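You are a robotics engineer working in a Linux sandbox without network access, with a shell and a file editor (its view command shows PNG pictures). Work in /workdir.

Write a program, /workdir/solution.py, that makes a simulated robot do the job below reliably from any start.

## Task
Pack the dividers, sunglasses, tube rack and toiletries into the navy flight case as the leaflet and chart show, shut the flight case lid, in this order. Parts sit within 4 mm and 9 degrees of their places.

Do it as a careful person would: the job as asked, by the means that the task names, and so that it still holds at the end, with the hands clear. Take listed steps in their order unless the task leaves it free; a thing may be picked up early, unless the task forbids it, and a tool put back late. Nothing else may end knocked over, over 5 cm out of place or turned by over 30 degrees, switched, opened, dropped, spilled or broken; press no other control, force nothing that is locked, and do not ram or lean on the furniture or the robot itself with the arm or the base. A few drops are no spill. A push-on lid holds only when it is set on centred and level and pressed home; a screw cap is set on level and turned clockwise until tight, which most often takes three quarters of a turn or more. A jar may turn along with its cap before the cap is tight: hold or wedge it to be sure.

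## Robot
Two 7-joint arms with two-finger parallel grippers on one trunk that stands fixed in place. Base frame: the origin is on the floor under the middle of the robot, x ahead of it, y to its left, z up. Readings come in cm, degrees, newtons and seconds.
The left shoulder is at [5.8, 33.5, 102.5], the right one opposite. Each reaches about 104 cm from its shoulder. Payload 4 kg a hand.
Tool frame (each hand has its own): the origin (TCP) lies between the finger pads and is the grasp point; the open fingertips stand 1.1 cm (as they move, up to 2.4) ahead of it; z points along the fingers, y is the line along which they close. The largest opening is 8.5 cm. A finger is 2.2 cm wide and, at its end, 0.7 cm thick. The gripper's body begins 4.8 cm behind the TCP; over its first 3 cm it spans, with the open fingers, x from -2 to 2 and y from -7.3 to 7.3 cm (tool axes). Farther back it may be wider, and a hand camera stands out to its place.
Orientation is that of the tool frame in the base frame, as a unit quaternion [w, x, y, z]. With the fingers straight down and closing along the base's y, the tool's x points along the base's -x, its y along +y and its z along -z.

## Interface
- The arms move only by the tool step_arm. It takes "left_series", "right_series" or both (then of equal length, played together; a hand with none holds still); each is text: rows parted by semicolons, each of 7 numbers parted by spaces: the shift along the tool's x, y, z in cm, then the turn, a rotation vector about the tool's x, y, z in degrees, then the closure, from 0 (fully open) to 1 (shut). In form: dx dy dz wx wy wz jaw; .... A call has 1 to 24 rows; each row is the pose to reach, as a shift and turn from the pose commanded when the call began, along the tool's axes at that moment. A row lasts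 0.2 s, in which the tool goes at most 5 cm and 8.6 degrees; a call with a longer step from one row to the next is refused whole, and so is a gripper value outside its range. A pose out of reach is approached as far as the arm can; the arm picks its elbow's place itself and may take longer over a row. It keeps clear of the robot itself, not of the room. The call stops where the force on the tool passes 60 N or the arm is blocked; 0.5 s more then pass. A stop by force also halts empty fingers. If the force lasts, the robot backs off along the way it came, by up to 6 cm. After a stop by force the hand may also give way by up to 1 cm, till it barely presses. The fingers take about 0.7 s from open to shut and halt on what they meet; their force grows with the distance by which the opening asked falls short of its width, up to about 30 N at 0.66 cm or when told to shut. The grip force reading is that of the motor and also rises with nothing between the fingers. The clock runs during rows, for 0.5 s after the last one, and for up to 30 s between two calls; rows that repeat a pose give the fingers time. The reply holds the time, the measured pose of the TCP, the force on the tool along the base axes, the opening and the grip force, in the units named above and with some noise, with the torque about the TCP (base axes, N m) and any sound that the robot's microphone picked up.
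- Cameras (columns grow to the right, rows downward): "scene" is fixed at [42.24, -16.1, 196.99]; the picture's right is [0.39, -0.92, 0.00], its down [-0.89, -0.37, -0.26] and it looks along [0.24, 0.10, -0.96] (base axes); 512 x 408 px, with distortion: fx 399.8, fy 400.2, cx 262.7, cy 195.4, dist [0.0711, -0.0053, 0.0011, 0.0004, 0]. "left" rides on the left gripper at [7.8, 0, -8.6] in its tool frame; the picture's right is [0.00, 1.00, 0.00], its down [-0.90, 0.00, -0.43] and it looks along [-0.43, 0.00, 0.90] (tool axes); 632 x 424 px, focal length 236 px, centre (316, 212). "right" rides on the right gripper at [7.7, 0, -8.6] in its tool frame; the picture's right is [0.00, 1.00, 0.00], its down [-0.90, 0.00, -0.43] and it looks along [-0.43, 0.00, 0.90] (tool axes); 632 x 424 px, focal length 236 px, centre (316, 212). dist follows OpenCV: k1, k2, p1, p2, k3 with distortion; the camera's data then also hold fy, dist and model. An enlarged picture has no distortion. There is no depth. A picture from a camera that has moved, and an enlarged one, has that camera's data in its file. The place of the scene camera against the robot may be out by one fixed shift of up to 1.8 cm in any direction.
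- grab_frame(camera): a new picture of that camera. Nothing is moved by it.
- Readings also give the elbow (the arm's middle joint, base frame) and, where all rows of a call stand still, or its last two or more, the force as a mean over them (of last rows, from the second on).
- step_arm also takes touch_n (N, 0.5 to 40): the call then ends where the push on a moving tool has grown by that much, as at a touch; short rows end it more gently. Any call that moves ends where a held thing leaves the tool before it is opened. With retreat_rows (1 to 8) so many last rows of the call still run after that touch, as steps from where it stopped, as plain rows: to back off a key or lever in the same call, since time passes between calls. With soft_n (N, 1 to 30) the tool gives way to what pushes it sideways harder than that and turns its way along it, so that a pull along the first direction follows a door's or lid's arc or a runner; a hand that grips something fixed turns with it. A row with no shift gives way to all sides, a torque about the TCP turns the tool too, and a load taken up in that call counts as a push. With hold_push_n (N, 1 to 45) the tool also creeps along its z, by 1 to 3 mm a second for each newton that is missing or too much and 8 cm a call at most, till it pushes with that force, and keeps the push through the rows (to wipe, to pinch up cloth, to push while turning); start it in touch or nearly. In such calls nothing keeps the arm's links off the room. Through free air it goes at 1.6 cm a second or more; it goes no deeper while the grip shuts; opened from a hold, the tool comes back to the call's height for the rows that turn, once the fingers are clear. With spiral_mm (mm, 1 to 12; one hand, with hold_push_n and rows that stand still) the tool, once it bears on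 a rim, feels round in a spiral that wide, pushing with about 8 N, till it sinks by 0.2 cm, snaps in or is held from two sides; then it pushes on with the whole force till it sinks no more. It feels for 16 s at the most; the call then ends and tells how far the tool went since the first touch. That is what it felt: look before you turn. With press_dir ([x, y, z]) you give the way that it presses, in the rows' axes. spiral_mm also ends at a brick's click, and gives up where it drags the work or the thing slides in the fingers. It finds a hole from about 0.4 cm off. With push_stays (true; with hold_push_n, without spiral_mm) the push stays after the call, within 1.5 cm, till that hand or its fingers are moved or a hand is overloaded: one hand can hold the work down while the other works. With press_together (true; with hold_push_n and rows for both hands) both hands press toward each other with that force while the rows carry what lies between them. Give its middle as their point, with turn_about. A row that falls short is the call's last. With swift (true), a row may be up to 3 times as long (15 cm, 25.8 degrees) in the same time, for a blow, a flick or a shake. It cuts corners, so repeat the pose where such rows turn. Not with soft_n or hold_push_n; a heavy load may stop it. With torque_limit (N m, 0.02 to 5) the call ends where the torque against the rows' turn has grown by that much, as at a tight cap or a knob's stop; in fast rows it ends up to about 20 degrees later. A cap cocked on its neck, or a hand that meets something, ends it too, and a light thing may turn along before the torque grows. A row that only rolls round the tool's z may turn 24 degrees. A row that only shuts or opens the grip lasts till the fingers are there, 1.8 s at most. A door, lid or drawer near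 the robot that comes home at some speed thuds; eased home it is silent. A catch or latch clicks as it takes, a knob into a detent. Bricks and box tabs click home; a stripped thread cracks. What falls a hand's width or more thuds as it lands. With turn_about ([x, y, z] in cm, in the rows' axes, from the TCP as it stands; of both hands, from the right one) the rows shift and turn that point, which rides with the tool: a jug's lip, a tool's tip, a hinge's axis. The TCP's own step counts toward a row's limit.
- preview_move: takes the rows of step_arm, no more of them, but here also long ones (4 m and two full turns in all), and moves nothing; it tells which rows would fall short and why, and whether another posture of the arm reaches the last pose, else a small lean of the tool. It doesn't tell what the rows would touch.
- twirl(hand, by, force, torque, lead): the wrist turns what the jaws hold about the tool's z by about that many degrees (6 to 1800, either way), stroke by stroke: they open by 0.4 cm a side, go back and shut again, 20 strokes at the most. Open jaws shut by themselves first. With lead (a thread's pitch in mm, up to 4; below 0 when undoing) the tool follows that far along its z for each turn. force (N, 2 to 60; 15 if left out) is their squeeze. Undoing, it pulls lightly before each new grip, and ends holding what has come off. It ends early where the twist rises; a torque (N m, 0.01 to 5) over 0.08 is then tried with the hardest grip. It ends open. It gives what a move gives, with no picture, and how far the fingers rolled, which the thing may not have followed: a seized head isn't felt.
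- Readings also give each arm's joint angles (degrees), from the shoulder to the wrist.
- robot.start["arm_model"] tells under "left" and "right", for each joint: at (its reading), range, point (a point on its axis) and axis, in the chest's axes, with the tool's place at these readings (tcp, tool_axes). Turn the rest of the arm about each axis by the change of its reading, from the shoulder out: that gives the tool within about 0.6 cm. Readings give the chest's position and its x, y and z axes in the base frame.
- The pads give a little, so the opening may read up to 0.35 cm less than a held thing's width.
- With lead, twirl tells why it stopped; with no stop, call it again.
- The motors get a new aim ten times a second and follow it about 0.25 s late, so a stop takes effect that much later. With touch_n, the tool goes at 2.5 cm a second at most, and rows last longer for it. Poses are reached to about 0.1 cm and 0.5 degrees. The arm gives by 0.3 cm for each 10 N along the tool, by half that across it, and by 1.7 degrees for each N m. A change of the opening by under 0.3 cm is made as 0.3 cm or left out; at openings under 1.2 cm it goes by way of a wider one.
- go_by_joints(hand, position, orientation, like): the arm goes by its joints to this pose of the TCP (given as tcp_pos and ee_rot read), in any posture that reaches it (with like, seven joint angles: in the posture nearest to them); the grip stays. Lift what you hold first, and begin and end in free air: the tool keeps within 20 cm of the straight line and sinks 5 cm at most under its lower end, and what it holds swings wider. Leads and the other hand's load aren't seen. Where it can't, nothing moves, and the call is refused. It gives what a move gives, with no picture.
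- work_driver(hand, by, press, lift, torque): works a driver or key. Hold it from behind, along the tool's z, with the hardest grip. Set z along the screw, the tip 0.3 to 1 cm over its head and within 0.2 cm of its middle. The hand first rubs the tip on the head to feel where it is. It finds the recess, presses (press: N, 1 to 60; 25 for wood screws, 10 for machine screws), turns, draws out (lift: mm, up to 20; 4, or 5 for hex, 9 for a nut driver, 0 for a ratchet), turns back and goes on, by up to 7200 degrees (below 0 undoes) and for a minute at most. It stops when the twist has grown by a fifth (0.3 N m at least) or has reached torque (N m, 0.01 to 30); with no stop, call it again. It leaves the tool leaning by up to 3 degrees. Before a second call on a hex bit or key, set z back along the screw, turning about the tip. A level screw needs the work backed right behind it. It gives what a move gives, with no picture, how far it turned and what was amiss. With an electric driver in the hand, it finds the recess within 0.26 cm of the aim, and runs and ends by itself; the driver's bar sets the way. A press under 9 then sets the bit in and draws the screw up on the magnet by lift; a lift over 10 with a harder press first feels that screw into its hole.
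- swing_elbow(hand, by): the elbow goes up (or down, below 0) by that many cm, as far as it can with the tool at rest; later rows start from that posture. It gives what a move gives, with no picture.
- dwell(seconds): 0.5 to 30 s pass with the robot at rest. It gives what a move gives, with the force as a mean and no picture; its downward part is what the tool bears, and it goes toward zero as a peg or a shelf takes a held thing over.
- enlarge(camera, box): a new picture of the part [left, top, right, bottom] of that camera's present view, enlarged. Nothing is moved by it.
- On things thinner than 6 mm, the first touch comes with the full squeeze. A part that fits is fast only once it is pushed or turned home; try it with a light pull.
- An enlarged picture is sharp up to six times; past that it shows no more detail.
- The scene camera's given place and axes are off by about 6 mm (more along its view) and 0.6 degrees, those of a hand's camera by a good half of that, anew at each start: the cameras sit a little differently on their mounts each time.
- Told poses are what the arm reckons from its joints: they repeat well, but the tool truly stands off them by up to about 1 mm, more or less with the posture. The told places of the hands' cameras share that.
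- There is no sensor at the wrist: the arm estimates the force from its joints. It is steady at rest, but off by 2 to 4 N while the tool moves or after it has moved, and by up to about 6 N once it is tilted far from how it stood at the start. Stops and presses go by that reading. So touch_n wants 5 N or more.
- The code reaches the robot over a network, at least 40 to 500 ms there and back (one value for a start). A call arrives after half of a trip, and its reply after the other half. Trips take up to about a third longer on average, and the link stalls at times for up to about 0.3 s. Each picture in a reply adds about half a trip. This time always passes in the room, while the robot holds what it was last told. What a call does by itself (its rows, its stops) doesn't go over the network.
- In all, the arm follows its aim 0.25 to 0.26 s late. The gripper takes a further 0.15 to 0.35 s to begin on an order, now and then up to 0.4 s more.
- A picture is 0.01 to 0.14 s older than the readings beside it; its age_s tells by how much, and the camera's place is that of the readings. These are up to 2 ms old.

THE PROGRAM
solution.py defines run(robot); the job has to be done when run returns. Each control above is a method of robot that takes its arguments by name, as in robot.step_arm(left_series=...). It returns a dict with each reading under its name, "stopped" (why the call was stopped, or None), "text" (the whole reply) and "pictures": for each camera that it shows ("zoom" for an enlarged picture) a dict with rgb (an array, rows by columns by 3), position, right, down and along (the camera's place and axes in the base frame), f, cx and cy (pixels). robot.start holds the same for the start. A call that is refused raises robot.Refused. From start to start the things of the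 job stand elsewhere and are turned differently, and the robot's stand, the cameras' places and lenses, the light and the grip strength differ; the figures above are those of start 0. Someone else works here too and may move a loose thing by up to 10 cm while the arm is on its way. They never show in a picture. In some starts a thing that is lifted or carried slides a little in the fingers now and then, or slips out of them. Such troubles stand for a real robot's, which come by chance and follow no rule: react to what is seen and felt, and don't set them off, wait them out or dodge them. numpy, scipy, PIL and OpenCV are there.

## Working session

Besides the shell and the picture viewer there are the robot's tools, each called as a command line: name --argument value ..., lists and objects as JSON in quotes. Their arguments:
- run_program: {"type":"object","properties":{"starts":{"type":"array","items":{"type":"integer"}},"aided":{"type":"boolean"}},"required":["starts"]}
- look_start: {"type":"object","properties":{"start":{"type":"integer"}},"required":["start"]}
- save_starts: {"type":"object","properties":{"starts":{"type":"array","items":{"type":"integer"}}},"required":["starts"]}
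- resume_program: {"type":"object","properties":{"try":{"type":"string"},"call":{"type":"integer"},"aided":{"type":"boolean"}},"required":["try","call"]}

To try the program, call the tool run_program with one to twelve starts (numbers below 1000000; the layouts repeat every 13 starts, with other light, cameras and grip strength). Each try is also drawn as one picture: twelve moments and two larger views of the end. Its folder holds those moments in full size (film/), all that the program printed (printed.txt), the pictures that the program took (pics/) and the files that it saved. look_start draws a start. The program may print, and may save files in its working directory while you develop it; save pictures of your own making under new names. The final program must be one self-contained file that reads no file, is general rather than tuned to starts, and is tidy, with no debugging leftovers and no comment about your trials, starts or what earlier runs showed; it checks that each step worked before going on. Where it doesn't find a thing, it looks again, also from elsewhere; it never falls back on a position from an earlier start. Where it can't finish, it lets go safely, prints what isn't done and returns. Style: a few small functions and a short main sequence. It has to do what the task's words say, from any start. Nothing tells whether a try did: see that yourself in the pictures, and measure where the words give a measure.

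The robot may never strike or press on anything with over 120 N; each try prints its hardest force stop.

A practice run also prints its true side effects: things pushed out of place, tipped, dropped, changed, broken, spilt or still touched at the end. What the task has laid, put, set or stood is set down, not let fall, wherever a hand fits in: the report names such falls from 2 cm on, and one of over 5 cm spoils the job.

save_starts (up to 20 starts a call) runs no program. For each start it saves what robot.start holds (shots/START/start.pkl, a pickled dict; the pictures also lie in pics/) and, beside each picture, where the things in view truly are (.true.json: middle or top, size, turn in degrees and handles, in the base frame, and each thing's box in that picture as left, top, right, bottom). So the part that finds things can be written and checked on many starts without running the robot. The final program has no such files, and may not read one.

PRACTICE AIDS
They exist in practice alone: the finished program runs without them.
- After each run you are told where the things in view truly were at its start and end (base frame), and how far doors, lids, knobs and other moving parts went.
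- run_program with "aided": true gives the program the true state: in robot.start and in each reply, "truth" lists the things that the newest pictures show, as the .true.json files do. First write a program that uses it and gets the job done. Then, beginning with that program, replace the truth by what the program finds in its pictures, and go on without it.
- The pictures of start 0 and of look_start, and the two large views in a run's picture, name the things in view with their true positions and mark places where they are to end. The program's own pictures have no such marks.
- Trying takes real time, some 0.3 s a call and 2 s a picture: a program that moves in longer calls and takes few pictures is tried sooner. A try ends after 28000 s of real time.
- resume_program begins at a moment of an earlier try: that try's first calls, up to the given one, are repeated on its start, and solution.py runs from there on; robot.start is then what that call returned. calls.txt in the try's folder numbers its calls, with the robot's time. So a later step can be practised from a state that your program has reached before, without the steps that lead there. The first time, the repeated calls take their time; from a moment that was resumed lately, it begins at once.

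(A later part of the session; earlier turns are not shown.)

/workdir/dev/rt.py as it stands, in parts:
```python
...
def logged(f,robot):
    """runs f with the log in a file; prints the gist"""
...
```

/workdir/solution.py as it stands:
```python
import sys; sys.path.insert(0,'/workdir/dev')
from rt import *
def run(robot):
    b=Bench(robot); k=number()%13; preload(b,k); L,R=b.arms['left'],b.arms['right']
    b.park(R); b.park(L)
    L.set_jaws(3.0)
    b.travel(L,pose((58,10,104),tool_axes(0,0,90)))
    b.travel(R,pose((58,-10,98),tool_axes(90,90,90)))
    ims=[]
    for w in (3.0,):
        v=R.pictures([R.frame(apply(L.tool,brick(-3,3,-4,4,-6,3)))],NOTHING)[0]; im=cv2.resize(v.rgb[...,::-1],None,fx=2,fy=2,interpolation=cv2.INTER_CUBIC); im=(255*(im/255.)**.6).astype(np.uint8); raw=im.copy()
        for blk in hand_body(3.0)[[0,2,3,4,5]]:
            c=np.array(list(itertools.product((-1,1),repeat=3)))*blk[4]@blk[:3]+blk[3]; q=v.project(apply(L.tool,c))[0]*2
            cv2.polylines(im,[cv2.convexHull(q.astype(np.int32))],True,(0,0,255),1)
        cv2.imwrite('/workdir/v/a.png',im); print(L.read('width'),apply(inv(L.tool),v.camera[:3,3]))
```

```bash
cd /workdir; cat > dev/drv_full.py <<'E'
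import sys; sys.path.insert(0,'/workdir/dev')
import rt
def run(robot): rt.logged(rt.h_work.run,robot)
E
cp dev/drv_full.py solution.py
```

```text
(no output)
```

run_program --starts '[26,27]'

```text
start 26: the program ran to its end; ended at 1785 s after 1005 calls; force stops 0; side effects: none; picture: runs/018_start26/film.png
truly, at the start (base frame, cm): tan divider middle [56.1, 32.3, 76.1], turned -92.0 degrees; tan divider middle [50.3, 33.3, 75.5], turned 104.0 degrees; tan divider middle [66.5, 32.0, 76.1], turned -92.0 degrees; folded white sunglasses middle [53.3, 14.0, 76.5], turned -100.0 degrees; folded green sunglasses middle [71.6, 31.9, 77.1], turned -92.0 degrees; folded yellow sunglasses middle [83.5, 36.2, 76.9], turned 163.0 degrees; cream tube rack middle [77.6, -18.8, 76.0], turned -95.0 degrees; sun cream tube middle [53.9, -35.3, 78.4], turned 4.0 degrees; night cream tube middle [56.6, -19.8, 78.1], turned 118.0 degrees; foot cream tube middle [93.1, -36.1, 78.4], turned -179.0 degrees; face wash tube middle [89.1, -31.1, 78.1], turned 69.0 degrees; hand gel bottle middle [61.6, -36.4, 77.7], turned 165.0 degrees; perfume roller middle [60.9, -30.3, 77.6], turned 24.0 degrees; lip balm stick middle [65.3, -17.7, 77.2], turned -99.0 degrees; eye drop bottle middle [70.4, -29.3, 77.0], turned -74.0 degrees; mint tin middle [62.7, -45.9, 75.3], turned -16.0 degrees
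truly, at the end (base frame, cm): tan divider middle [74.5, 10.2, 76.0], turned -90.0 degrees; tan divider middle [67.3, 10.2, 76.0], turned 89.0 degrees; tan divider middle [70.9, 10.1, 76.0], turned -91.0 degrees; folded white sunglasses middle [76.5, 10.0, 77.0], turned -91.0 degrees; folded green sunglasses middle [72.8, 10.1, 77.0], turned -90.0 degrees; folded yellow sunglasses middle [69.2, 10.1, 77.0], turned -89.0 degrees; cream tube rack middle [68.2, -3.1, 76.5], turned -91.0 degrees; sun cream tube middle [74.8, -0.4, 78.8], turned 86.0 degrees; night cream tube middle [74.8, -6.1, 78.5], turned 87.0 degrees; foot cream tube middle [70.4, -0.4, 78.8], turned -89.0 degrees; face wash tube middle [70.3, -5.9, 78.5], turned 87.0 degrees; hand gel bottle middle [66.0, -0.2, 78.2], turned 84.0 degrees; perfume roller middle [66.0, -6.0, 78.1], turned -125.0 degrees; lip balm stick middle [61.6, -0.2, 77.7], turned 73.0 degrees; eye drop bottle middle [61.5, -5.8, 77.5], turned 28.0 degrees; mint tin middle [62.4, 15.5, 75.8], turned -73.0 degrees
Looking again: the fingers missed the white sunglasses. Looking again: the foot cream cannot be set down in its place. All is packed and the lid is shut. caught 1 real 1147 cpu 85

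start 27: the program ran to its end; ended at 4043 s after 2142 calls; force stops 0; side effects: none; picture: runs/018_start27/film.png
truly, at the start (base frame, cm): tan divider middle [56.9, 46.7, 76.1], turned -96.0 degrees; tan divider middle [62.0, 46.1, 76.1], turned -96.0 degrees; tan divider middle [67.2, 45.6, 76.1], turned -96.0 degrees; folded white sunglasses middle [77.2, 35.7, 76.9], turned 16.0 degrees; folded green sunglasses middle [52.2, 25.2, 76.5], turned -63.0 degrees; folded yellow sunglasses middle [88.2, 46.5, 75.0], turned 81.0 degrees; cream tube rack middle [74.7, -7.0, 76.0], turned -92.0 degrees; sun cream tube middle [81.4, -15.9, 78.4], turned 100.0 degrees; night cream tube middle [75.2, -20.4, 78.1], turned -128.0 degrees; foot cream tube middle [87.8, -9.4, 78.4], turned 21.0 degrees; face wash tube middle [65.8, -27.4, 78.1], turned 156.0 degrees; hand gel bottle middle [60.3, -18.2, 77.7], turned 128.0 degrees; perfume roller middle [67.7, -18.1, 77.6], turned -15.0 degrees; lip balm stick middle [80.1, -25.3, 77.2], turned -101.0 degrees; eye drop bottle middle [76.5, -35.8, 77.0], turned -83.0 degrees; mint tin middle [53.5, 7.6, 75.3], turned 1.0 degrees
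truly, at the end (base frame, cm): tan divider middle [74.5, 17.5, 76.0], turned -93.0 degrees; tan divider middle [70.8, 17.7, 76.0], turned -93.0 degrees; tan divider middle [67.3, 17.9, 76.0], turned 87.0 degrees; folded white sunglasses middle [76.2, 17.7, 77.0], turned -94.0 degrees; folded green sunglasses middle [72.7, 17.7, 77.0], turned -93.0 degrees; folded yellow sunglasses middle [69.0, 17.7, 77.0], turned -92.0 degrees; cream tube rack middle [67.5, 4.5, 76.5], turned -93.0 degrees; night cream tube middle [73.9, 1.3, 78.5], turned -92.0 degrees; face wash tube middle [69.6, 1.6, 78.5], turned -96.0 degrees; hand gel bottle middle [65.4, 7.4, 78.2], turned 102.0 degrees; perfume roller middle [65.1, 1.8, 78.1], turned -33.0 degrees; lip balm stick middle [61.0, 7.7, 77.7], turned -117.0 degrees; eye drop bottle middle [60.7, 2.0, 77.5], turned -169.0 degrees; mint tin middle [62.6, 23.3, 75.8], turned -124.0 degrees; earplug pot middle [62.2, 18.1, 76.0], turned -137.0 degrees; travel adapter middle [61.9, 13.0, 76.3], turned -93.0 degrees
Looking again: the fingers missed the yellow sunglasses. Looking again: the night cream does not come to sit in its place. Looking again: the place for the night cream is not where it was. Looking again: the night cream cannot be set down in its place. Looking again: the night cream cannot be set down in its place. Looking again: the foot cream cannot be set down in its place. Looking again: the foot cream cannot be set down in its place. Looking again: the lip balm is not to be seen in the hand. All is packed and the lid is shut. caught 5 real 2623 cpu 183
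```

```bash
cd /workdir; wc -l src/*.py; ls dev | head -50; wc runs/018_start26/log.txt runs/018_start27/log.txt
```

```text
  271 src/a_geometry.py
   10 src/b_colours.py
  202 src/b_shapes.py
  261 src/c_vision.py
   81 src/d_parts.py
  135 src/e_arm.py
  208 src/f_plan.py
  210 src/g_bench.py
  284 src/h_work.py
 1662 total
__pycache__
ba.py
base.py
cache
cal.pkl
case_fit.pkl
case_fit2.pkl
cases.pkl
colours.pkl
colours_old.pkl
data.py
drv_full.py
drv_pack.py
ed.py
f_case.py
f_case2.py
f_parts.py
f_parts2.py
found0.pkl
found1.pkl
found10.pkl
found11.pkl
found12.pkl
found2.pkl
found3.pkl
found4.pkl
found5.pkl
found6.pkl
found7.pkl
found8.pkl
found9.pkl
gt.pkl
gt_old.pkl
k2.py
kin.py
m_case.py
m_parts.py
meas.py
o1
o2
o_sun.py
off.py
ortho.py
parts_fit.pkl
parts_fit2.pkl
rt.py
samples.pkl
samples2.pkl
show.py
sv.py
  309  3166 18243 runs/018_start26/log.txt
  670  6987 40007 runs/018_start27/log.txt
  979 10153 58250 total
```

```bash
cd /workdir; cat src/h_work.py
```

```text
from g_bench import *
# ---------------------------------------------------------------- handling

TAB, TAB_WIDTH = (-11.0, 0, 0.75), 4.3


def outline(thing, T=None):
    return apply(thing.pose if T is None else T, thing.shape.corners)


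def confirm(bench, part):
    """Looks whether a resting part is where it is thought to be, and corrects its pose."""
    views, inside = bench.look(outline(part)), part.error(bench.goal(part))[0] < 1.5 if bench.holder(part).pose is not None else False
    before=part.pose
    free = springs(part, [0.4, 0.4, 0.15, 1.5, 1.5, 5] if part.pose[2, 2] > 0.9 else [0.3] * 3 + [3] * 3)
    for view in views:
        free |= springs(view.stand, [0.05] * 6)
    quality = fit([part], views, free, COARSE[1:], bench.things(part))[part][0]
    note('  confirm',quality,part.error(before),DEBUG('confirm',[part],views,bench.things(part)))
    if quality < WELL_SEEN[part.kind] * (0.55 if inside else 0.75):
        part.pose = None
        raise Trouble(f"the {part.name} is not where it was")


def find_hold(bench, arm, views, guesses):
    """Searches the views for the load, which may have slid or swung between the pads; tells whether it is there."""
    part, tool, pads = arm.load, arm.tool, (fingertip(arm.width) - 0.9) * UP
    swings = [(1, raised(turned(tool, pads, turn("y", angle)) @ hold, -slide))
              for hold in guesses for angle in (0, 9, -9, 20, -20, 35, -35) for slide in (0, 1)]
    for tried, enough in (([(1, tool @ hold) for hold in guesses], 1.1), (swings, 0.55)):
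        quality, part.pose = best_fits(part.shape, tried, views, bench.things(part), [0.5, 0.25, 0.5, 4, 6, 4], 999, 0, tool)[0]
        note('   search',quality,offset(arm.hold,inv(tool)@part.pose)) if enough<1 else 0
        if quality > enough * WELL_SEEN[part.kind]:
            return True
    return False


def measure(bench, arm, holder=None, guesses=None):
    """Measures how the load sits in the hand, from guesses if that is in doubt, and where its holder is."""
    part, tool = arm.load, arm.tool
    part.pose = tool @ arm.hold
    points = outline(part)
    if holder:
        points = np.vstack([points, outline(part, bench.goal(part)) * [1, 1, 0] + (bench.level + INSERT) * UP])
    views, things = bench.look(np.vstack([points + [1.2, 1.2, 0], points - [1.2, 1.2, 0]])), [part] + [holder] * bool(holder)
    if guesses and not find_hold(bench, arm, views, guesses):
        note(DEBUG('lost',things,views,bench.things(*things)))
        raise Trouble(f"the {part.name} is not to be seen in the hand")
    free = springs(part, [0.15, 0.1, 0.15, 1.5, 1.5, 1.5], tool)
    if holder:
        free |= springs(holder, [0.3, 0.3, 0.1, 0.01, 0.01, 0.6])
    for view in views:
        if view.mount is not arm.mount:
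            free |= springs(view.stand, [0.08] * 6)
    before=holder and holder.pose
    seen = fit(things, views, free, COARSE[1:] if guesses else FINE, bench.things(*things))
    note('  measure',np.array([seen[t][0] for t in things]),'hold',offset(arm.hold,inv(tool)@part.pose),*(('holder',offset(before,holder.pose)[[0,1,2,5]]) if holder else ()),DEBUG('measure',things,views,bench.things(*things)))
    arm.hold = inv(tool) @ part.pose
    if holder and seen[holder][0] < 0.25:
        raise Trouble(f"the place for the {part.name} is not where it was")


def grasp(arm, name, start, tool, width):
    """Goes in from a start and shuts the fingers; on a miss it opens them and backs off."""
    opening = arm.opening
    arm.move(start)
    if arm.feel(tool) < 0.6:
        arm.set_jaws(0)
        note('  gripped',arm.read('width'),'of',width,arm.read('gripper_force'),arm.read('wrist_force'))
        if max(0.2, 0.6 * width - 0.3) < arm.read("width") < width + 1.0:
            return
        arm.set_jaws(opening)
    arm.move(start, 1.0)
    raise Trouble(f"the fingers missed the {name}")


def release(arm):
    """Opens the fingers a little and draws them up off the load."""
    part, closing = arm.load, arm.tool[:3, 1]
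    part.pose, arm.load = arm.tool @ arm.hold, None
    arm.set_jaws(eased(part, arm.width))
    arm.move(shifted(arm.aim, 2.5 * unit(UP - closing * closing[2])), 0.5)
    arm.move(lifted(arm.side, arm.aim, 4))


def hover(bench, arm, tool, heights):
    """The pose over a tool pose, at one of these heights, in which the hand and its load have room."""
    obstacles = bench.obstacles(arm)
    return max((lifted(arm.side, tool, height) for height in heights), key=lambda T: min(clearance(arm.side, T, arm.width, obstacles, arm.cargo), 1.0))


def pick(bench, part, packing):
    """Takes a part with the hand that suits it best; gives that arm, or None if no hand gets at it."""
    for _ in range(3):
        planner, planned = bench.planner(part, packing), part.pose
        hold = planner.first_hold()
        if hold is None:
            return None
        (side, grip), (start, tool, opening) = hold, planner.take(*hold, "here")[1]
        note(part.name,side,'at',apply(planned,part.shape.centre),'grip',grip.tool[:3,3],grip.width,grip.cost,ang(tool),'cost',planner.take(*hold,'here')[0],opening)
        arm = bench.arms[side]
        bench.park(bench.arms[OTHER[side]])
        if arm.opening > opening:
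            arm.set_jaws(opening)
        bench.travel(arm, start)
        arm.set_jaws(opening)
        confirm(bench, part)
        if (part.error(planned) < [0.5, 6]).all():
            break
    change = part.pose @ inv(planned)
    step = np.r_[apply(change, tool[:3, 3]) - tool[:3, 3], 0, 0, rotvec(change[:3, :3])[2] * bool(part.twin)]
    grasp(arm, part.name, nudged(tool, step) @ inv(tool) @ start, nudged(tool, step), grip.width)
    arm.load, arm.hold, square = part, inv(grip.tool), inv(grip.square.tool)
    arm.move(hover(bench, arm, arm.aim, (3, 4.5, 6)), 0.6)
    measure(bench, arm, guesses=[arm.hold] + between(arm.hold, square, round(apart(arm.hold, square)[1] / 6)))
    return arm


def put(bench, arm, tool, holder, wiggle):
    """Sets the load on the table or into its holder, and lets it go there; if it does not go home, lifts it again."""
    part, planned, base = arm.load, arm.hold, holder or Placed(np.eye(4))
    place, entry = inv(base.pose) @ tool @ planned, ENTRY[part.kind] if holder else 0.5

    def over(height):
        return raised(base.pose @ place, height) @ inv(arm.hold)

    note('  put',ang(tool),*(('ease',offset(part.place,place)[2]) if holder else ('stage',tool[:3,3])),'gap',clearance(arm.side,tool,arm.width+.5,bench.obstacles(arm)))
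    bench.travel(arm, hover(bench, arm, tool, entry + np.array([2.5, 5, 8])))
    measure(bench, arm, holder, [arm.hold])
    if (apart(planned, arm.hold) > [0.6, 7]).any():
        return
    arm.move(over(entry + 0.4), 1.0)
    measure(bench, arm, holder)
    arm.move(over(entry + 0.3))
    if wiggle:
        arm.play([shifted(over(entry + 0.2 - 0.04 * k), turn("z", 45 * k) @ [wiggle, 0, 0]) for k in range(24)], touch_n=6)
    beyond = -0.2 if (base.pose @ place)[2, 3] < (bench.goal(part)[2, 3] if holder else bench.level) + 0.15 else 0.0
    arm.feel(over(beyond), 0.16)
    note('  down',offset(over(0),arm.tool)[:3],arm.read('wrist_force'))
    if holder and not part.long and offset(over(0), arm.tool)[2] > 0.35:
        arm.play([arm.aim] * 4, hold_push_n=8, spiral_mm=3, press_dir=(-UP @ arm.tool[:3, :3]).tolist())
        note('  spiral',offset(over(0),arm.tool)[:3])
    if offset(over(0), arm.tool)[2] < 0.35:
        with suppress(Trouble):
            if part.long and holder:
                measure(bench, arm, holder, [arm.hold])
            if (apart(over(0), arm.tool) < [0.5, 5]).all():
                return release(arm)
    note('  CAUGHT',offset(over(0),arm.tool))
    if arm.load:
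        arm.move(raised(arm.aim, entry + 2.5), 0.5)
        measure(bench, arm, guesses=[arm.hold])


def hand_over(bench, giver, grip, meeting):
    """Passes the load to the other hand; gives that arm."""
    part, taker = giver.load, bench.arms[OTHER[giver.side]]
    note('  hand over',grip.tool[:3,3],grip.width,ang(meeting@inv(giver.hold)),ang(meeting@grip.tool))
    bench.travel(giver, meeting @ inv(giver.hold))
    measure(bench, giver, guesses=[giver.hold])
    taker.set_jaws(grip.width + 2.0)
    bench.travel(taker, backed(part.pose @ grip.tool, STAND_OFF))
    measure(bench, giver, guesses=[giver.hold])
    grasp(taker, part.name, backed(part.pose @ grip.tool, STAND_OFF), part.pose @ grip.tool, grip.width)
    giver.load, taker.load, taker.hold = None, part, inv(grip.tool)
    giver.set_jaws(giver.width + 1.0)
    giver.move(backed(giver.aim, STAND_OFF), 1.0)
    bench.park(giver)
    measure(bench, taker, guesses=[taker.hold])
    return taker


def bring(bench, arm, packing):
    """Brings the load to its place or, if it is to be taken afresh or only moved aside, onto the bare table."""
    part = arm.load
    for wiggle in (0, 0, 0.12, 0.2, 0.12, 0.25):
        planner, grip = bench.planner(part, packing), Grip(inv(arm.hold), arm.width)
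        cost, where = planner.deliver(arm.side, grip)
        passing = planner.pass_on(arm.side, grip)[1] if cost > PASSING + 2 else None
        if passing:
            arm = hand_over(bench, arm, *passing)
        elif cost < NEVER:
            put(bench, arm, planner.put(arm.side, grip, where)[1], bench.holder(part) if where == "goal" else None, wiggle)
        if not arm.load:
            if part.pose is None:
                raise Trouble(f"the {part.name} slipped out of the fingers")
            return confirm(bench, part)
    raise Trouble(f"the {part.name} cannot be set down in its place")


def lid_arc(bench, angle, tilt):
    """The tool's poses on the lid's tab, from where the lid stands to an angle."""
    case, angles = bench.case.pose, np.linspace(bench.lid_angle, angle, 6 + int(abs(angle - bench.lid_angle) / 2.5))
    return [backed(pose(apply(lid_pose(case, a), TAB), case[:3, :3] @ tool_axes(np.interp(a, [0, LID_OPEN], [50, tilt]), 0, 0)),
                   fingertip(TAB_WIDTH) - 0.5) for a in angles]


def swing_lid(bench, angle):
    """Leads the lid by its tab to an angle, and looks whether it stays there."""
    def room(side, tilt):
        arc, obstacles = lid_arc(bench, angle, tilt), np.concatenate([bench.walls, bench.things(bench.lid, bench.case)])
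        return min(1.5, *(clearance(side, T, 6.0, obstacles) for T in arc[::2] + [arc[-1], backed(arc[0], STAND_OFF)])) - 0.01 * tilt

    side, tilt = max(itertools.product(SIDES, (38, 48, 58)), key=lambda choice: room(*choice))
    note('lid to',angle,side,tilt,room(side,tilt))
    arm, arc = bench.arms[side], lid_arc(bench, angle, tilt)
    bench.park(bench.arms[OTHER[side]])
    bench.travel(arm, backed(arc[0], STAND_OFF))
    arm.set_jaws(6.0)
    grasp(arm, "lid's tab", backed(arc[0], STAND_OFF), arc[0], TAB_WIDTH)
    if arm.play(arc[1:-2]):
        arm.move(arc[-1], 0.2, touch_n=8)
    note('  lid end',offset(arc[-1],arm.tool),arm.read('wrist_force'))
    arm.set_jaws(6.0)
    arm.move(backed(arm.aim, STAND_OFF), 1.0)
    bench.lid_angle = angle
    bench.settle()
    bench.park(arm)
    if not bench.find_lid(bench.look(outline(bench.lid))) or abs(bench.lid_angle - angle) > (6 if angle else 1.5):
        raise Trouble("the lid is not where it was led")


def clear_way(bench, part):
    """Moves aside what keeps the hands from a part: the open lid, or a part that is to be packed later."""
    others = [other for other in bench.to_pack if other is not part and other.pose is not None] + [bench.lid] * bool(bench.lid_angle > 80)
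    for other in sorted(others, key=lambda other: gaps(part.body, other.body, 30.0).min())[:5]:
        if bench.planner(part, False, other).first_hold():
            if other is bench.lid:
                return swing_lid(bench, LID_AJAR)
            if arm := pick(bench, other, False):
                return bring(bench, arm, False)
    raise Trouble(f"no hand gets at the {part.name}")


def pack(bench, part):
    """Handles a part till it is seen in its place."""
    if part.pose is None:
        raise Trouble(f"the {part.name} is not to be seen")
    for _ in range(6):
        note('  is off by',part.error(bench.goal(part))) if part.error(bench.goal(part))[0]<3 else 0
        if (part.error(bench.goal(part)) < [0.34, 7.5]).all():
            bench.packed.append(part)
            return bench.settle()
        packing = bench.lid_angle > 90
        if arm := pick(bench, part, packing):
            bring(bench, arm, packing)
            if not packing:
                swing_lid(bench, LID_OPEN)
        else:
            clear_way(bench, part)
    raise Trouble(f"the {part.name} does not come to sit in its place")


def let_go(bench, arm):
    """Lowers the load as it is, onto the bare table if that can be reached, and opens the fingers."""
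    part = arm.load
    corners = outline(part, arm.tool @ arm.hold)
    foot = np.r_[corners.mean(0)[:2], corners[:, 2].min()] - arm.tool[:3, 3]
    overs = [pose(spot - foot + 5 * UP, arm.tool[:3, :3]) for spot in bench.spots(part)] + [arm.tool]
    with suppress(Trouble):
        bench.travel(arm, max(overs, key=lambda T: min(clearance(arm.side, T, arm.width, bench.obstacles(arm), arm.cargo), 2)))
    if arm.load:
        arm.feel(raised(arm.aim, bench.level - 1 - foot[2] - arm.aim[2, 3]))
        release(arm)


def run(robot):
    bench = Bench(robot)
    for _ in range(12):
        try:
            bench.survey()
            if not bench.to_pack:
                if bench.lid_angle > 1.5:
                    swing_lid(bench, 0)
                return print("All is packed and the lid is shut.")
            for part in bench.to_pack:
                pack(bench, part)
        except (Trouble, robot.Refused) as trouble:
            print(f"Looking again: {trouble}.")
            for arm in bench.arms.values():
                with suppress(Trouble, robot.Refused):
                    if arm.load:
                        let_go(bench, arm)
    print("Not done: " + "".join(f"packing the {part.name}, " for part in bench.to_pack) + "shutting the lid.")
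```

```bash
cd /workdir; cat src/a_geometry.py src/b_colours.py
```

```text
"""Packs the flight case as its leaflet and chart show, then shuts the lid.

Lengths are in cm and angles in degrees; a pose is a 4 x 4 matrix. Things are found by their
colours in the hand cameras' pictures and measured by fitting their shapes to the edges there.
"""
import itertools
from contextlib import suppress
from functools import cached_property, lru_cache

import cv2
import numpy as np
from scipy.linalg import block_diag
from scipy.spatial import ConvexHull
from scipy.spatial.transform import Rotation


class Trouble(Exception):
    """A step did not go as it should."""


# ---------------------------------------------------------------- geometry

UP, NEVER = np.array([0.0, 0.0, 1.0]), float("inf")


def turn(axis, degrees):
    c, s = np.cos(np.radians(degrees)), np.sin(np.radians(degrees))
    return np.array({"x": [[1, 0, 0], [0, c, -s], [0, s, c]], "y": [[c, 0, s], [0, 1, 0], [-s, 0, c]],
                     "z": [[c, -s, 0], [s, c, 0], [0, 0, 1]]}[axis])


def pose(place=(0, 0, 0), axes=np.eye(3)):
    T = np.eye(4)
    T[:3, :3], T[:3, 3] = axes, place
    return T


def inv(T):
    return pose(-T[:3, 3] @ T[:3, :3], T[:3, :3].T)


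def apply(T, points):
    return np.asarray(points) @ T[:3, :3].T + T[:3, 3]


def shifted(T, by):
    return pose(by) @ T


def raised(T, by):
    return shifted(T, by * UP)


def unit(v):
    return v / (np.linalg.norm(v, axis=-1, keepdims=True) + 1e-12)


def cross(a, b):
    return a[..., [1, 2, 0]] * b[..., [2, 0, 1]] - a[..., [2, 0, 1]] * b[..., [1, 2, 0]]


def rotvec(axes):
    return Rotation.from_matrix(axes).as_rotvec(degrees=True)


def nudged(T, step):
    """T shifted by step[:3] and turned about its own origin by the rotation vector step[3:]."""
    return pose(T[:3, 3] + step[:3], Rotation.from_rotvec(step[3:], degrees=True).as_matrix() @ T[:3, :3])


def offset(T, to):
    """The step that nudges T to the other pose."""
    return np.r_[to[:3, 3] - T[:3, 3], rotvec(to[:3, :3] @ T[:3, :3].T)]


def apart(T, to):
    """Distance and angle between two poses."""
    return np.linalg.norm(offset(T, to).reshape(2, 3), axis=1)


def between(T, to, count):
    step = offset(T, to)
    return [nudged(T, step * k / count) for k in range(1, count + 1)]


def turned(T, point, axes):
    """T turned about a point of its own frame."""
    return T @ pose(point - axes @ point, axes)


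def cheapest(candidates, examine, bound=NEVER, slack=0.1):
    """Of candidates (least cost, item) the cheapest within some slack, where examine(item) gives (further cost, result)."""
    best = None
    for cost, item in sorted((candidate for candidate in candidates if candidate[0] < bound), key=lambda candidate: candidate[0]):
        if cost >= bound - slack * (best is not None):
            break
        further, result = examine(item)
        if cost + further < bound:
            bound, best = cost + further, result
    return (NEVER if best is None else bound), best


# A block is a box or a cylinder about its z, as five rows: three axes, centre, half sizes.
# A cylinder's second half size is 0. A body is an array of blocks.
NOTHING = np.zeros((0, 5, 3))


def block(x0, x1, y0, y1, z0, z1):
    low, high = np.array([x0, y0, z0]), np.array([x1, y1, z1])
    return np.vstack([np.eye(3), (low + high) / 2, abs(high - low) / 2])[None]


def drum(radius, z0, z1):
    return block(-radius, radius, 0, 0, z0, z1)


def along(section, start, end, beyond=0.0):
    """A block's section, drawn out from one point to another with its x kept as near to x as may be."""
    start, end = np.array(start, float), np.array(end, float)
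    z = unit(end - start)
    y = unit(cross(z, np.array([1, 1e-6, 0])))
    half = [*section[0, 4, :2], np.linalg.norm(end - start) / 2 + beyond]
    return np.array([[cross(y, z), y, z, (start + end) / 2, half]])


def moved(T, body):
    out = body.copy()
    out[:, :4] = body[:, :4] @ T[:3, :3].T
    out[:, 3] += T[:3, 3]
    return out


def extent(body, lines):
    """How far each block reaches from its centre along each of its lines."""
    c, half = abs(lines @ body[:, :3].transpose(0, 2, 1)), body[:, None, 4]
    across = np.where(half[..., 1] == 0, half[..., 0] * np.hypot(c[..., 0], c[..., 1]), (c * half)[..., :2].sum(-1))
    return across + c[..., 2] * half[..., 2]


def gaps(body, others, far=3.0):
    """The gap from each block of a body to the nearest of the others; below 0 they overlap."""
    out = np.full(len(body), far)
    half = np.where(others[:, 4] == 0, others[:, 4, :1], others[:, 4])
    local = np.einsum("jab,ijb->ija", others[:, :3], body[:, None, 3] - others[:, 3])
    rough = np.linalg.norm(np.maximum(abs(local) - half, 0), axis=2) - np.linalg.norm(body[:, 4], axis=1)[:, None]
    i, j = np.nonzero(rough < far)
    a, b = body[i], others[j]
    way = (b[:, 3] - a[:, 3])[:, None]
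    crossed = cross(a[:, :3, None], b[:, None, :3]).reshape(-1, 9, 3)
    radial = [cross(c[:, 2:3], cross(way, c[:, 2:3])) for c in (a, b)]
    lines = unit(np.concatenate([a[:, :3], b[:, :3], unit(crossed + 1e-6), *radial], 1) + 1e-9)
    np.minimum.at(out, i, (abs((lines * way).sum(2)) - extent(a, lines) - extent(b, lines)).max(1))
    return out


def first_hit(eye, rays, body, grown=0.0):
    """In lengths of each ray, how far from the eye it meets a block of the body."""
    half = (np.where(body[:, 4] == 0, body[:, 4, :1], body[:, 4]) + grown).T[:, :, None]
    start = np.einsum("jab,jb->aj", body[:, :3], eye - body[:, 3])[:, :, None]
    slope = 1 / (body[:, :3].transpose(1, 0, 2) @ rays.T + 1e-9)
    middle, spread = -start * slope, half * abs(slope)
    enter, leave = (middle - spread).max(0), (middle + spread).min(0)
    return np.where((enter < leave) & (enter > 0), enter, 1e3).min(0, initial=1e3)


# ---------------------------------------------------------------- the robot's shape and reach

SIDES, OTHER = {"left": 1, "right": -1}, {"left": "right", "right": "left"}
UPPER_ARM, FOREARM, HAND, JAWS = 42.08, 31.43, 30.95, 8.5
JOINT_SIGNS = {"left": np.array([-1, 1, 1, 1, 1, 1, 1]), "right": np.array([1, 1, -1, 1, -1, 1, -1])}
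JOINT_LIMITS = np.array([160, 115, 160, 138, 135, 109, 155])
FLANGE = np.diag([-1.0, -1.0, 1.0])
CAMERA = pose([7.7, 0, -8.6], turn("y", -25.5) @ turn("z", 90))
FOCAL, FIELD = 236.0, np.array([632.0, 424.0])


def shoulder(side):
    return np.array([6.0, 33.0 * SIDES[side], 102.48])


def fingertip(width):
    """How far ahead of the TCP the fingers end at this opening."""
    return np.sqrt(5.75 ** 2 - (width / 2 - 0.55) ** 2) - 3.3


@lru_cache(None)
def hand_body(width):
    """The hand in its tool frame; its first two blocks are the pads."""
    y, z = width / 2, fingertip(width)
    swing = np.radians(40.05 - 7.4) - np.arcsin((y - 0.55) / 5.75)
    crank = 3.06 + 3.18 * np.cos(swing), -8.35 + 3.18 * np.sin(swing)
    body = [block(-1.1, 1.1, s * y, s * (y + 0.73), z - 3.75, z) for s in (1, -1)]
    for s in (1, -1):
        body += [block(-0.75, 0.75, s * (y + 0.5), s * (y + 1.36), z - 4.5, z - 0.6),
                 along(block(-1.95, 1.95, -0.6, 0.6, 0, 1), (0, s * 1.32, -7.75), (0, s * (y + 0.77), z - 4.45), 0.6),
                 along(block(-1.4, 1.4, -0.6, 0.6, 0, 1), (0, s * crank[0], crank[1]), (0, s * (y + 2.57), z - 5.1), 0.6),
                 block(-1.4, 1.4, s * (y + 0.5), s * (y + 2.6), z - 6.0, z - 4.1)]
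    body += [block(-1.6, 1.6, -2.4, 2.4, -7, -4.8), block(-1.6, 1.6, -4.3, 4.3, -10, -6.2), drum(3.8, -15, -9.8),
             drum(4.2, -HAND, -15), block(3, 7.8, -4.6, 4.6, -18.5, -14.6), block(-5.8, -3, -1.7, 1.7, -12.1, -8.3),
             moved(CAMERA, block(-1.3, 1.3, -1.3, 1.3, -2.7, -0.3))]
    return np.concatenate(body)


def tool_axes(tilt, heading, roll):
    """Fingers tilted from straight down toward a heading, with the camera's side toward the heading roll."""
    return turn("z", heading) @ turn("y", -tilt) @ turn("z", roll - heading) @ np.diag([1.0, -1.0, -1.0])


def arm_chain(side, joints):
    """The tool's pose and the forearm's body at these joint angles."""
    q = joints * JOINT_SIGNS[side]
    upper = turn("z", q[0]) @ turn("y", q[1])
    fore = upper @ turn("z", q[2]) @ turn("y", q[3])
    tool = fore @ turn("z", q[4]) @ turn("y", q[5]) @ turn("z", q[6]) @ FLANGE
    elbow = shoulder(side) + UPPER_ARM * upper[:, 2]
    wrist = elbow + FOREARM * fore[:, 2]
    hinge = (fore @ turn("z", q[4]))[:, 1]
    links = [along(drum(5.0, 0, 1), elbow, wrist, 3.0), along(drum(4.0, 0, 1), wrist - 5.5 * hinge, wrist + 5.5 * hinge)]
    return pose(wrist + HAND * tool[:, 2], tool), np.concatenate(links)


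def stretch(side, T):
    return np.linalg.norm(T[..., :3, 3] - HAND * T[..., :3, 2] - shoulder(side), axis=-1)


def posture(side, T):
    """Joint angles for a tool pose with the elbow up and a little outward, or None."""
    reach = T[:3, 3] - HAND * T[:3, 2] - shoulder(side)
    length = np.linalg.norm(reach)
    if not 28 < length < 73.1:
        return None
    line = reach / length
    foot = (UPPER_ARM ** 2 - FOREARM ** 2 + length ** 2) / (2 * length)
    up = unit(UP - line * line[2])
    out = cross(up, line) * SIDES[side]
    for swing in np.radians([25, 40, 12, 55]):
        elbow = line * foot + np.sqrt(UPPER_ARM ** 2 - foot ** 2) * (np.cos(swing) * up + np.sin(swing) * out)
        q, frame = [], np.eye(3)
        for link in (elbow, reach - elbow, T[:3, 2]):
            x, y, z = unit(link) @ frame
            q += [np.degrees(np.arctan2(y, x)), np.degrees(np.arctan2(np.hypot(x, y), z))]
            frame = frame @ turn("z", q[-2]) @ turn("y", q[-1])
        roll = frame.T @ T[:3, :3] @ FLANGE
        q = np.r_[q, np.degrees(np.arctan2(roll[1, 0], roll[0, 0]))]
        if abs(q[4]) > 120:
            q = (q * [1, 1, 1, 1, 1, -1, 1] + [180, 180, 180, 180, 0, 180, 0]) % 360 - 180
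        if (abs(q) < JOINT_LIMITS).all() and abs(q[5]) > 10:
            return q * JOINT_SIGNS[side]
    return None


def clearance(side, tool, width, obstacles, load=NOTHING):
    """The least gap between the obstacles and the hand with its forearm and load; -9 out of reach."""
    joints = posture(side, tool)
    if joints is None:
        return -9.0
    body = moved(tool, np.concatenate([hand_body(round(width, 1)), load]))
    return min(gaps(body, obstacles).min(), gaps(arm_chain(side, joints)[1], obstacles).min() - 0.7)


def lifted(side, tool, by):
    """The tool raised, and drawn in toward the shoulder as far as its reach demands."""
    tool = raised(tool, by)
    inward = unit((shoulder(side) - tool[:3, 3]) * [1, 1, 0])
    while stretch(side, tool) > 72.8:
        tool = shifted(tool, 0.25 * inward)
    return tool


def backed(tool, by):
    return tool @ pose(-by * UP)
from a_geometry import *
import pickle,os
COLOURS=['wood','shade','tray','navy','lining','lens','black','tan','white','green','yellow','orange','purple','plum','leaf','moss','pink','blue','gold','red','teal','steel','mint','grey']
def colour_odds():
    if not os.path.exists('/workdir/dev/colours.pkl'): return None
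    return pickle.load(open('/workdir/dev/colours.pkl','rb'))
def note(*a): print(*[np.round(x,2) if isinstance(x,(np.ndarray,float,np.floating)) else x for x in a],flush=True)
def ang(T): z=T[:3,2]; return 't%d h%d r%d'%(np.degrees(np.arccos(-z[2].clip(-1,1))),np.degrees(np.arctan2(z[1],z[0])),np.degrees(np.arctan2(T[1,0],T[0,0])))
HOOK={}
def DEBUG(*a): return HOOK['debug'](*a) if HOOK else ''
```

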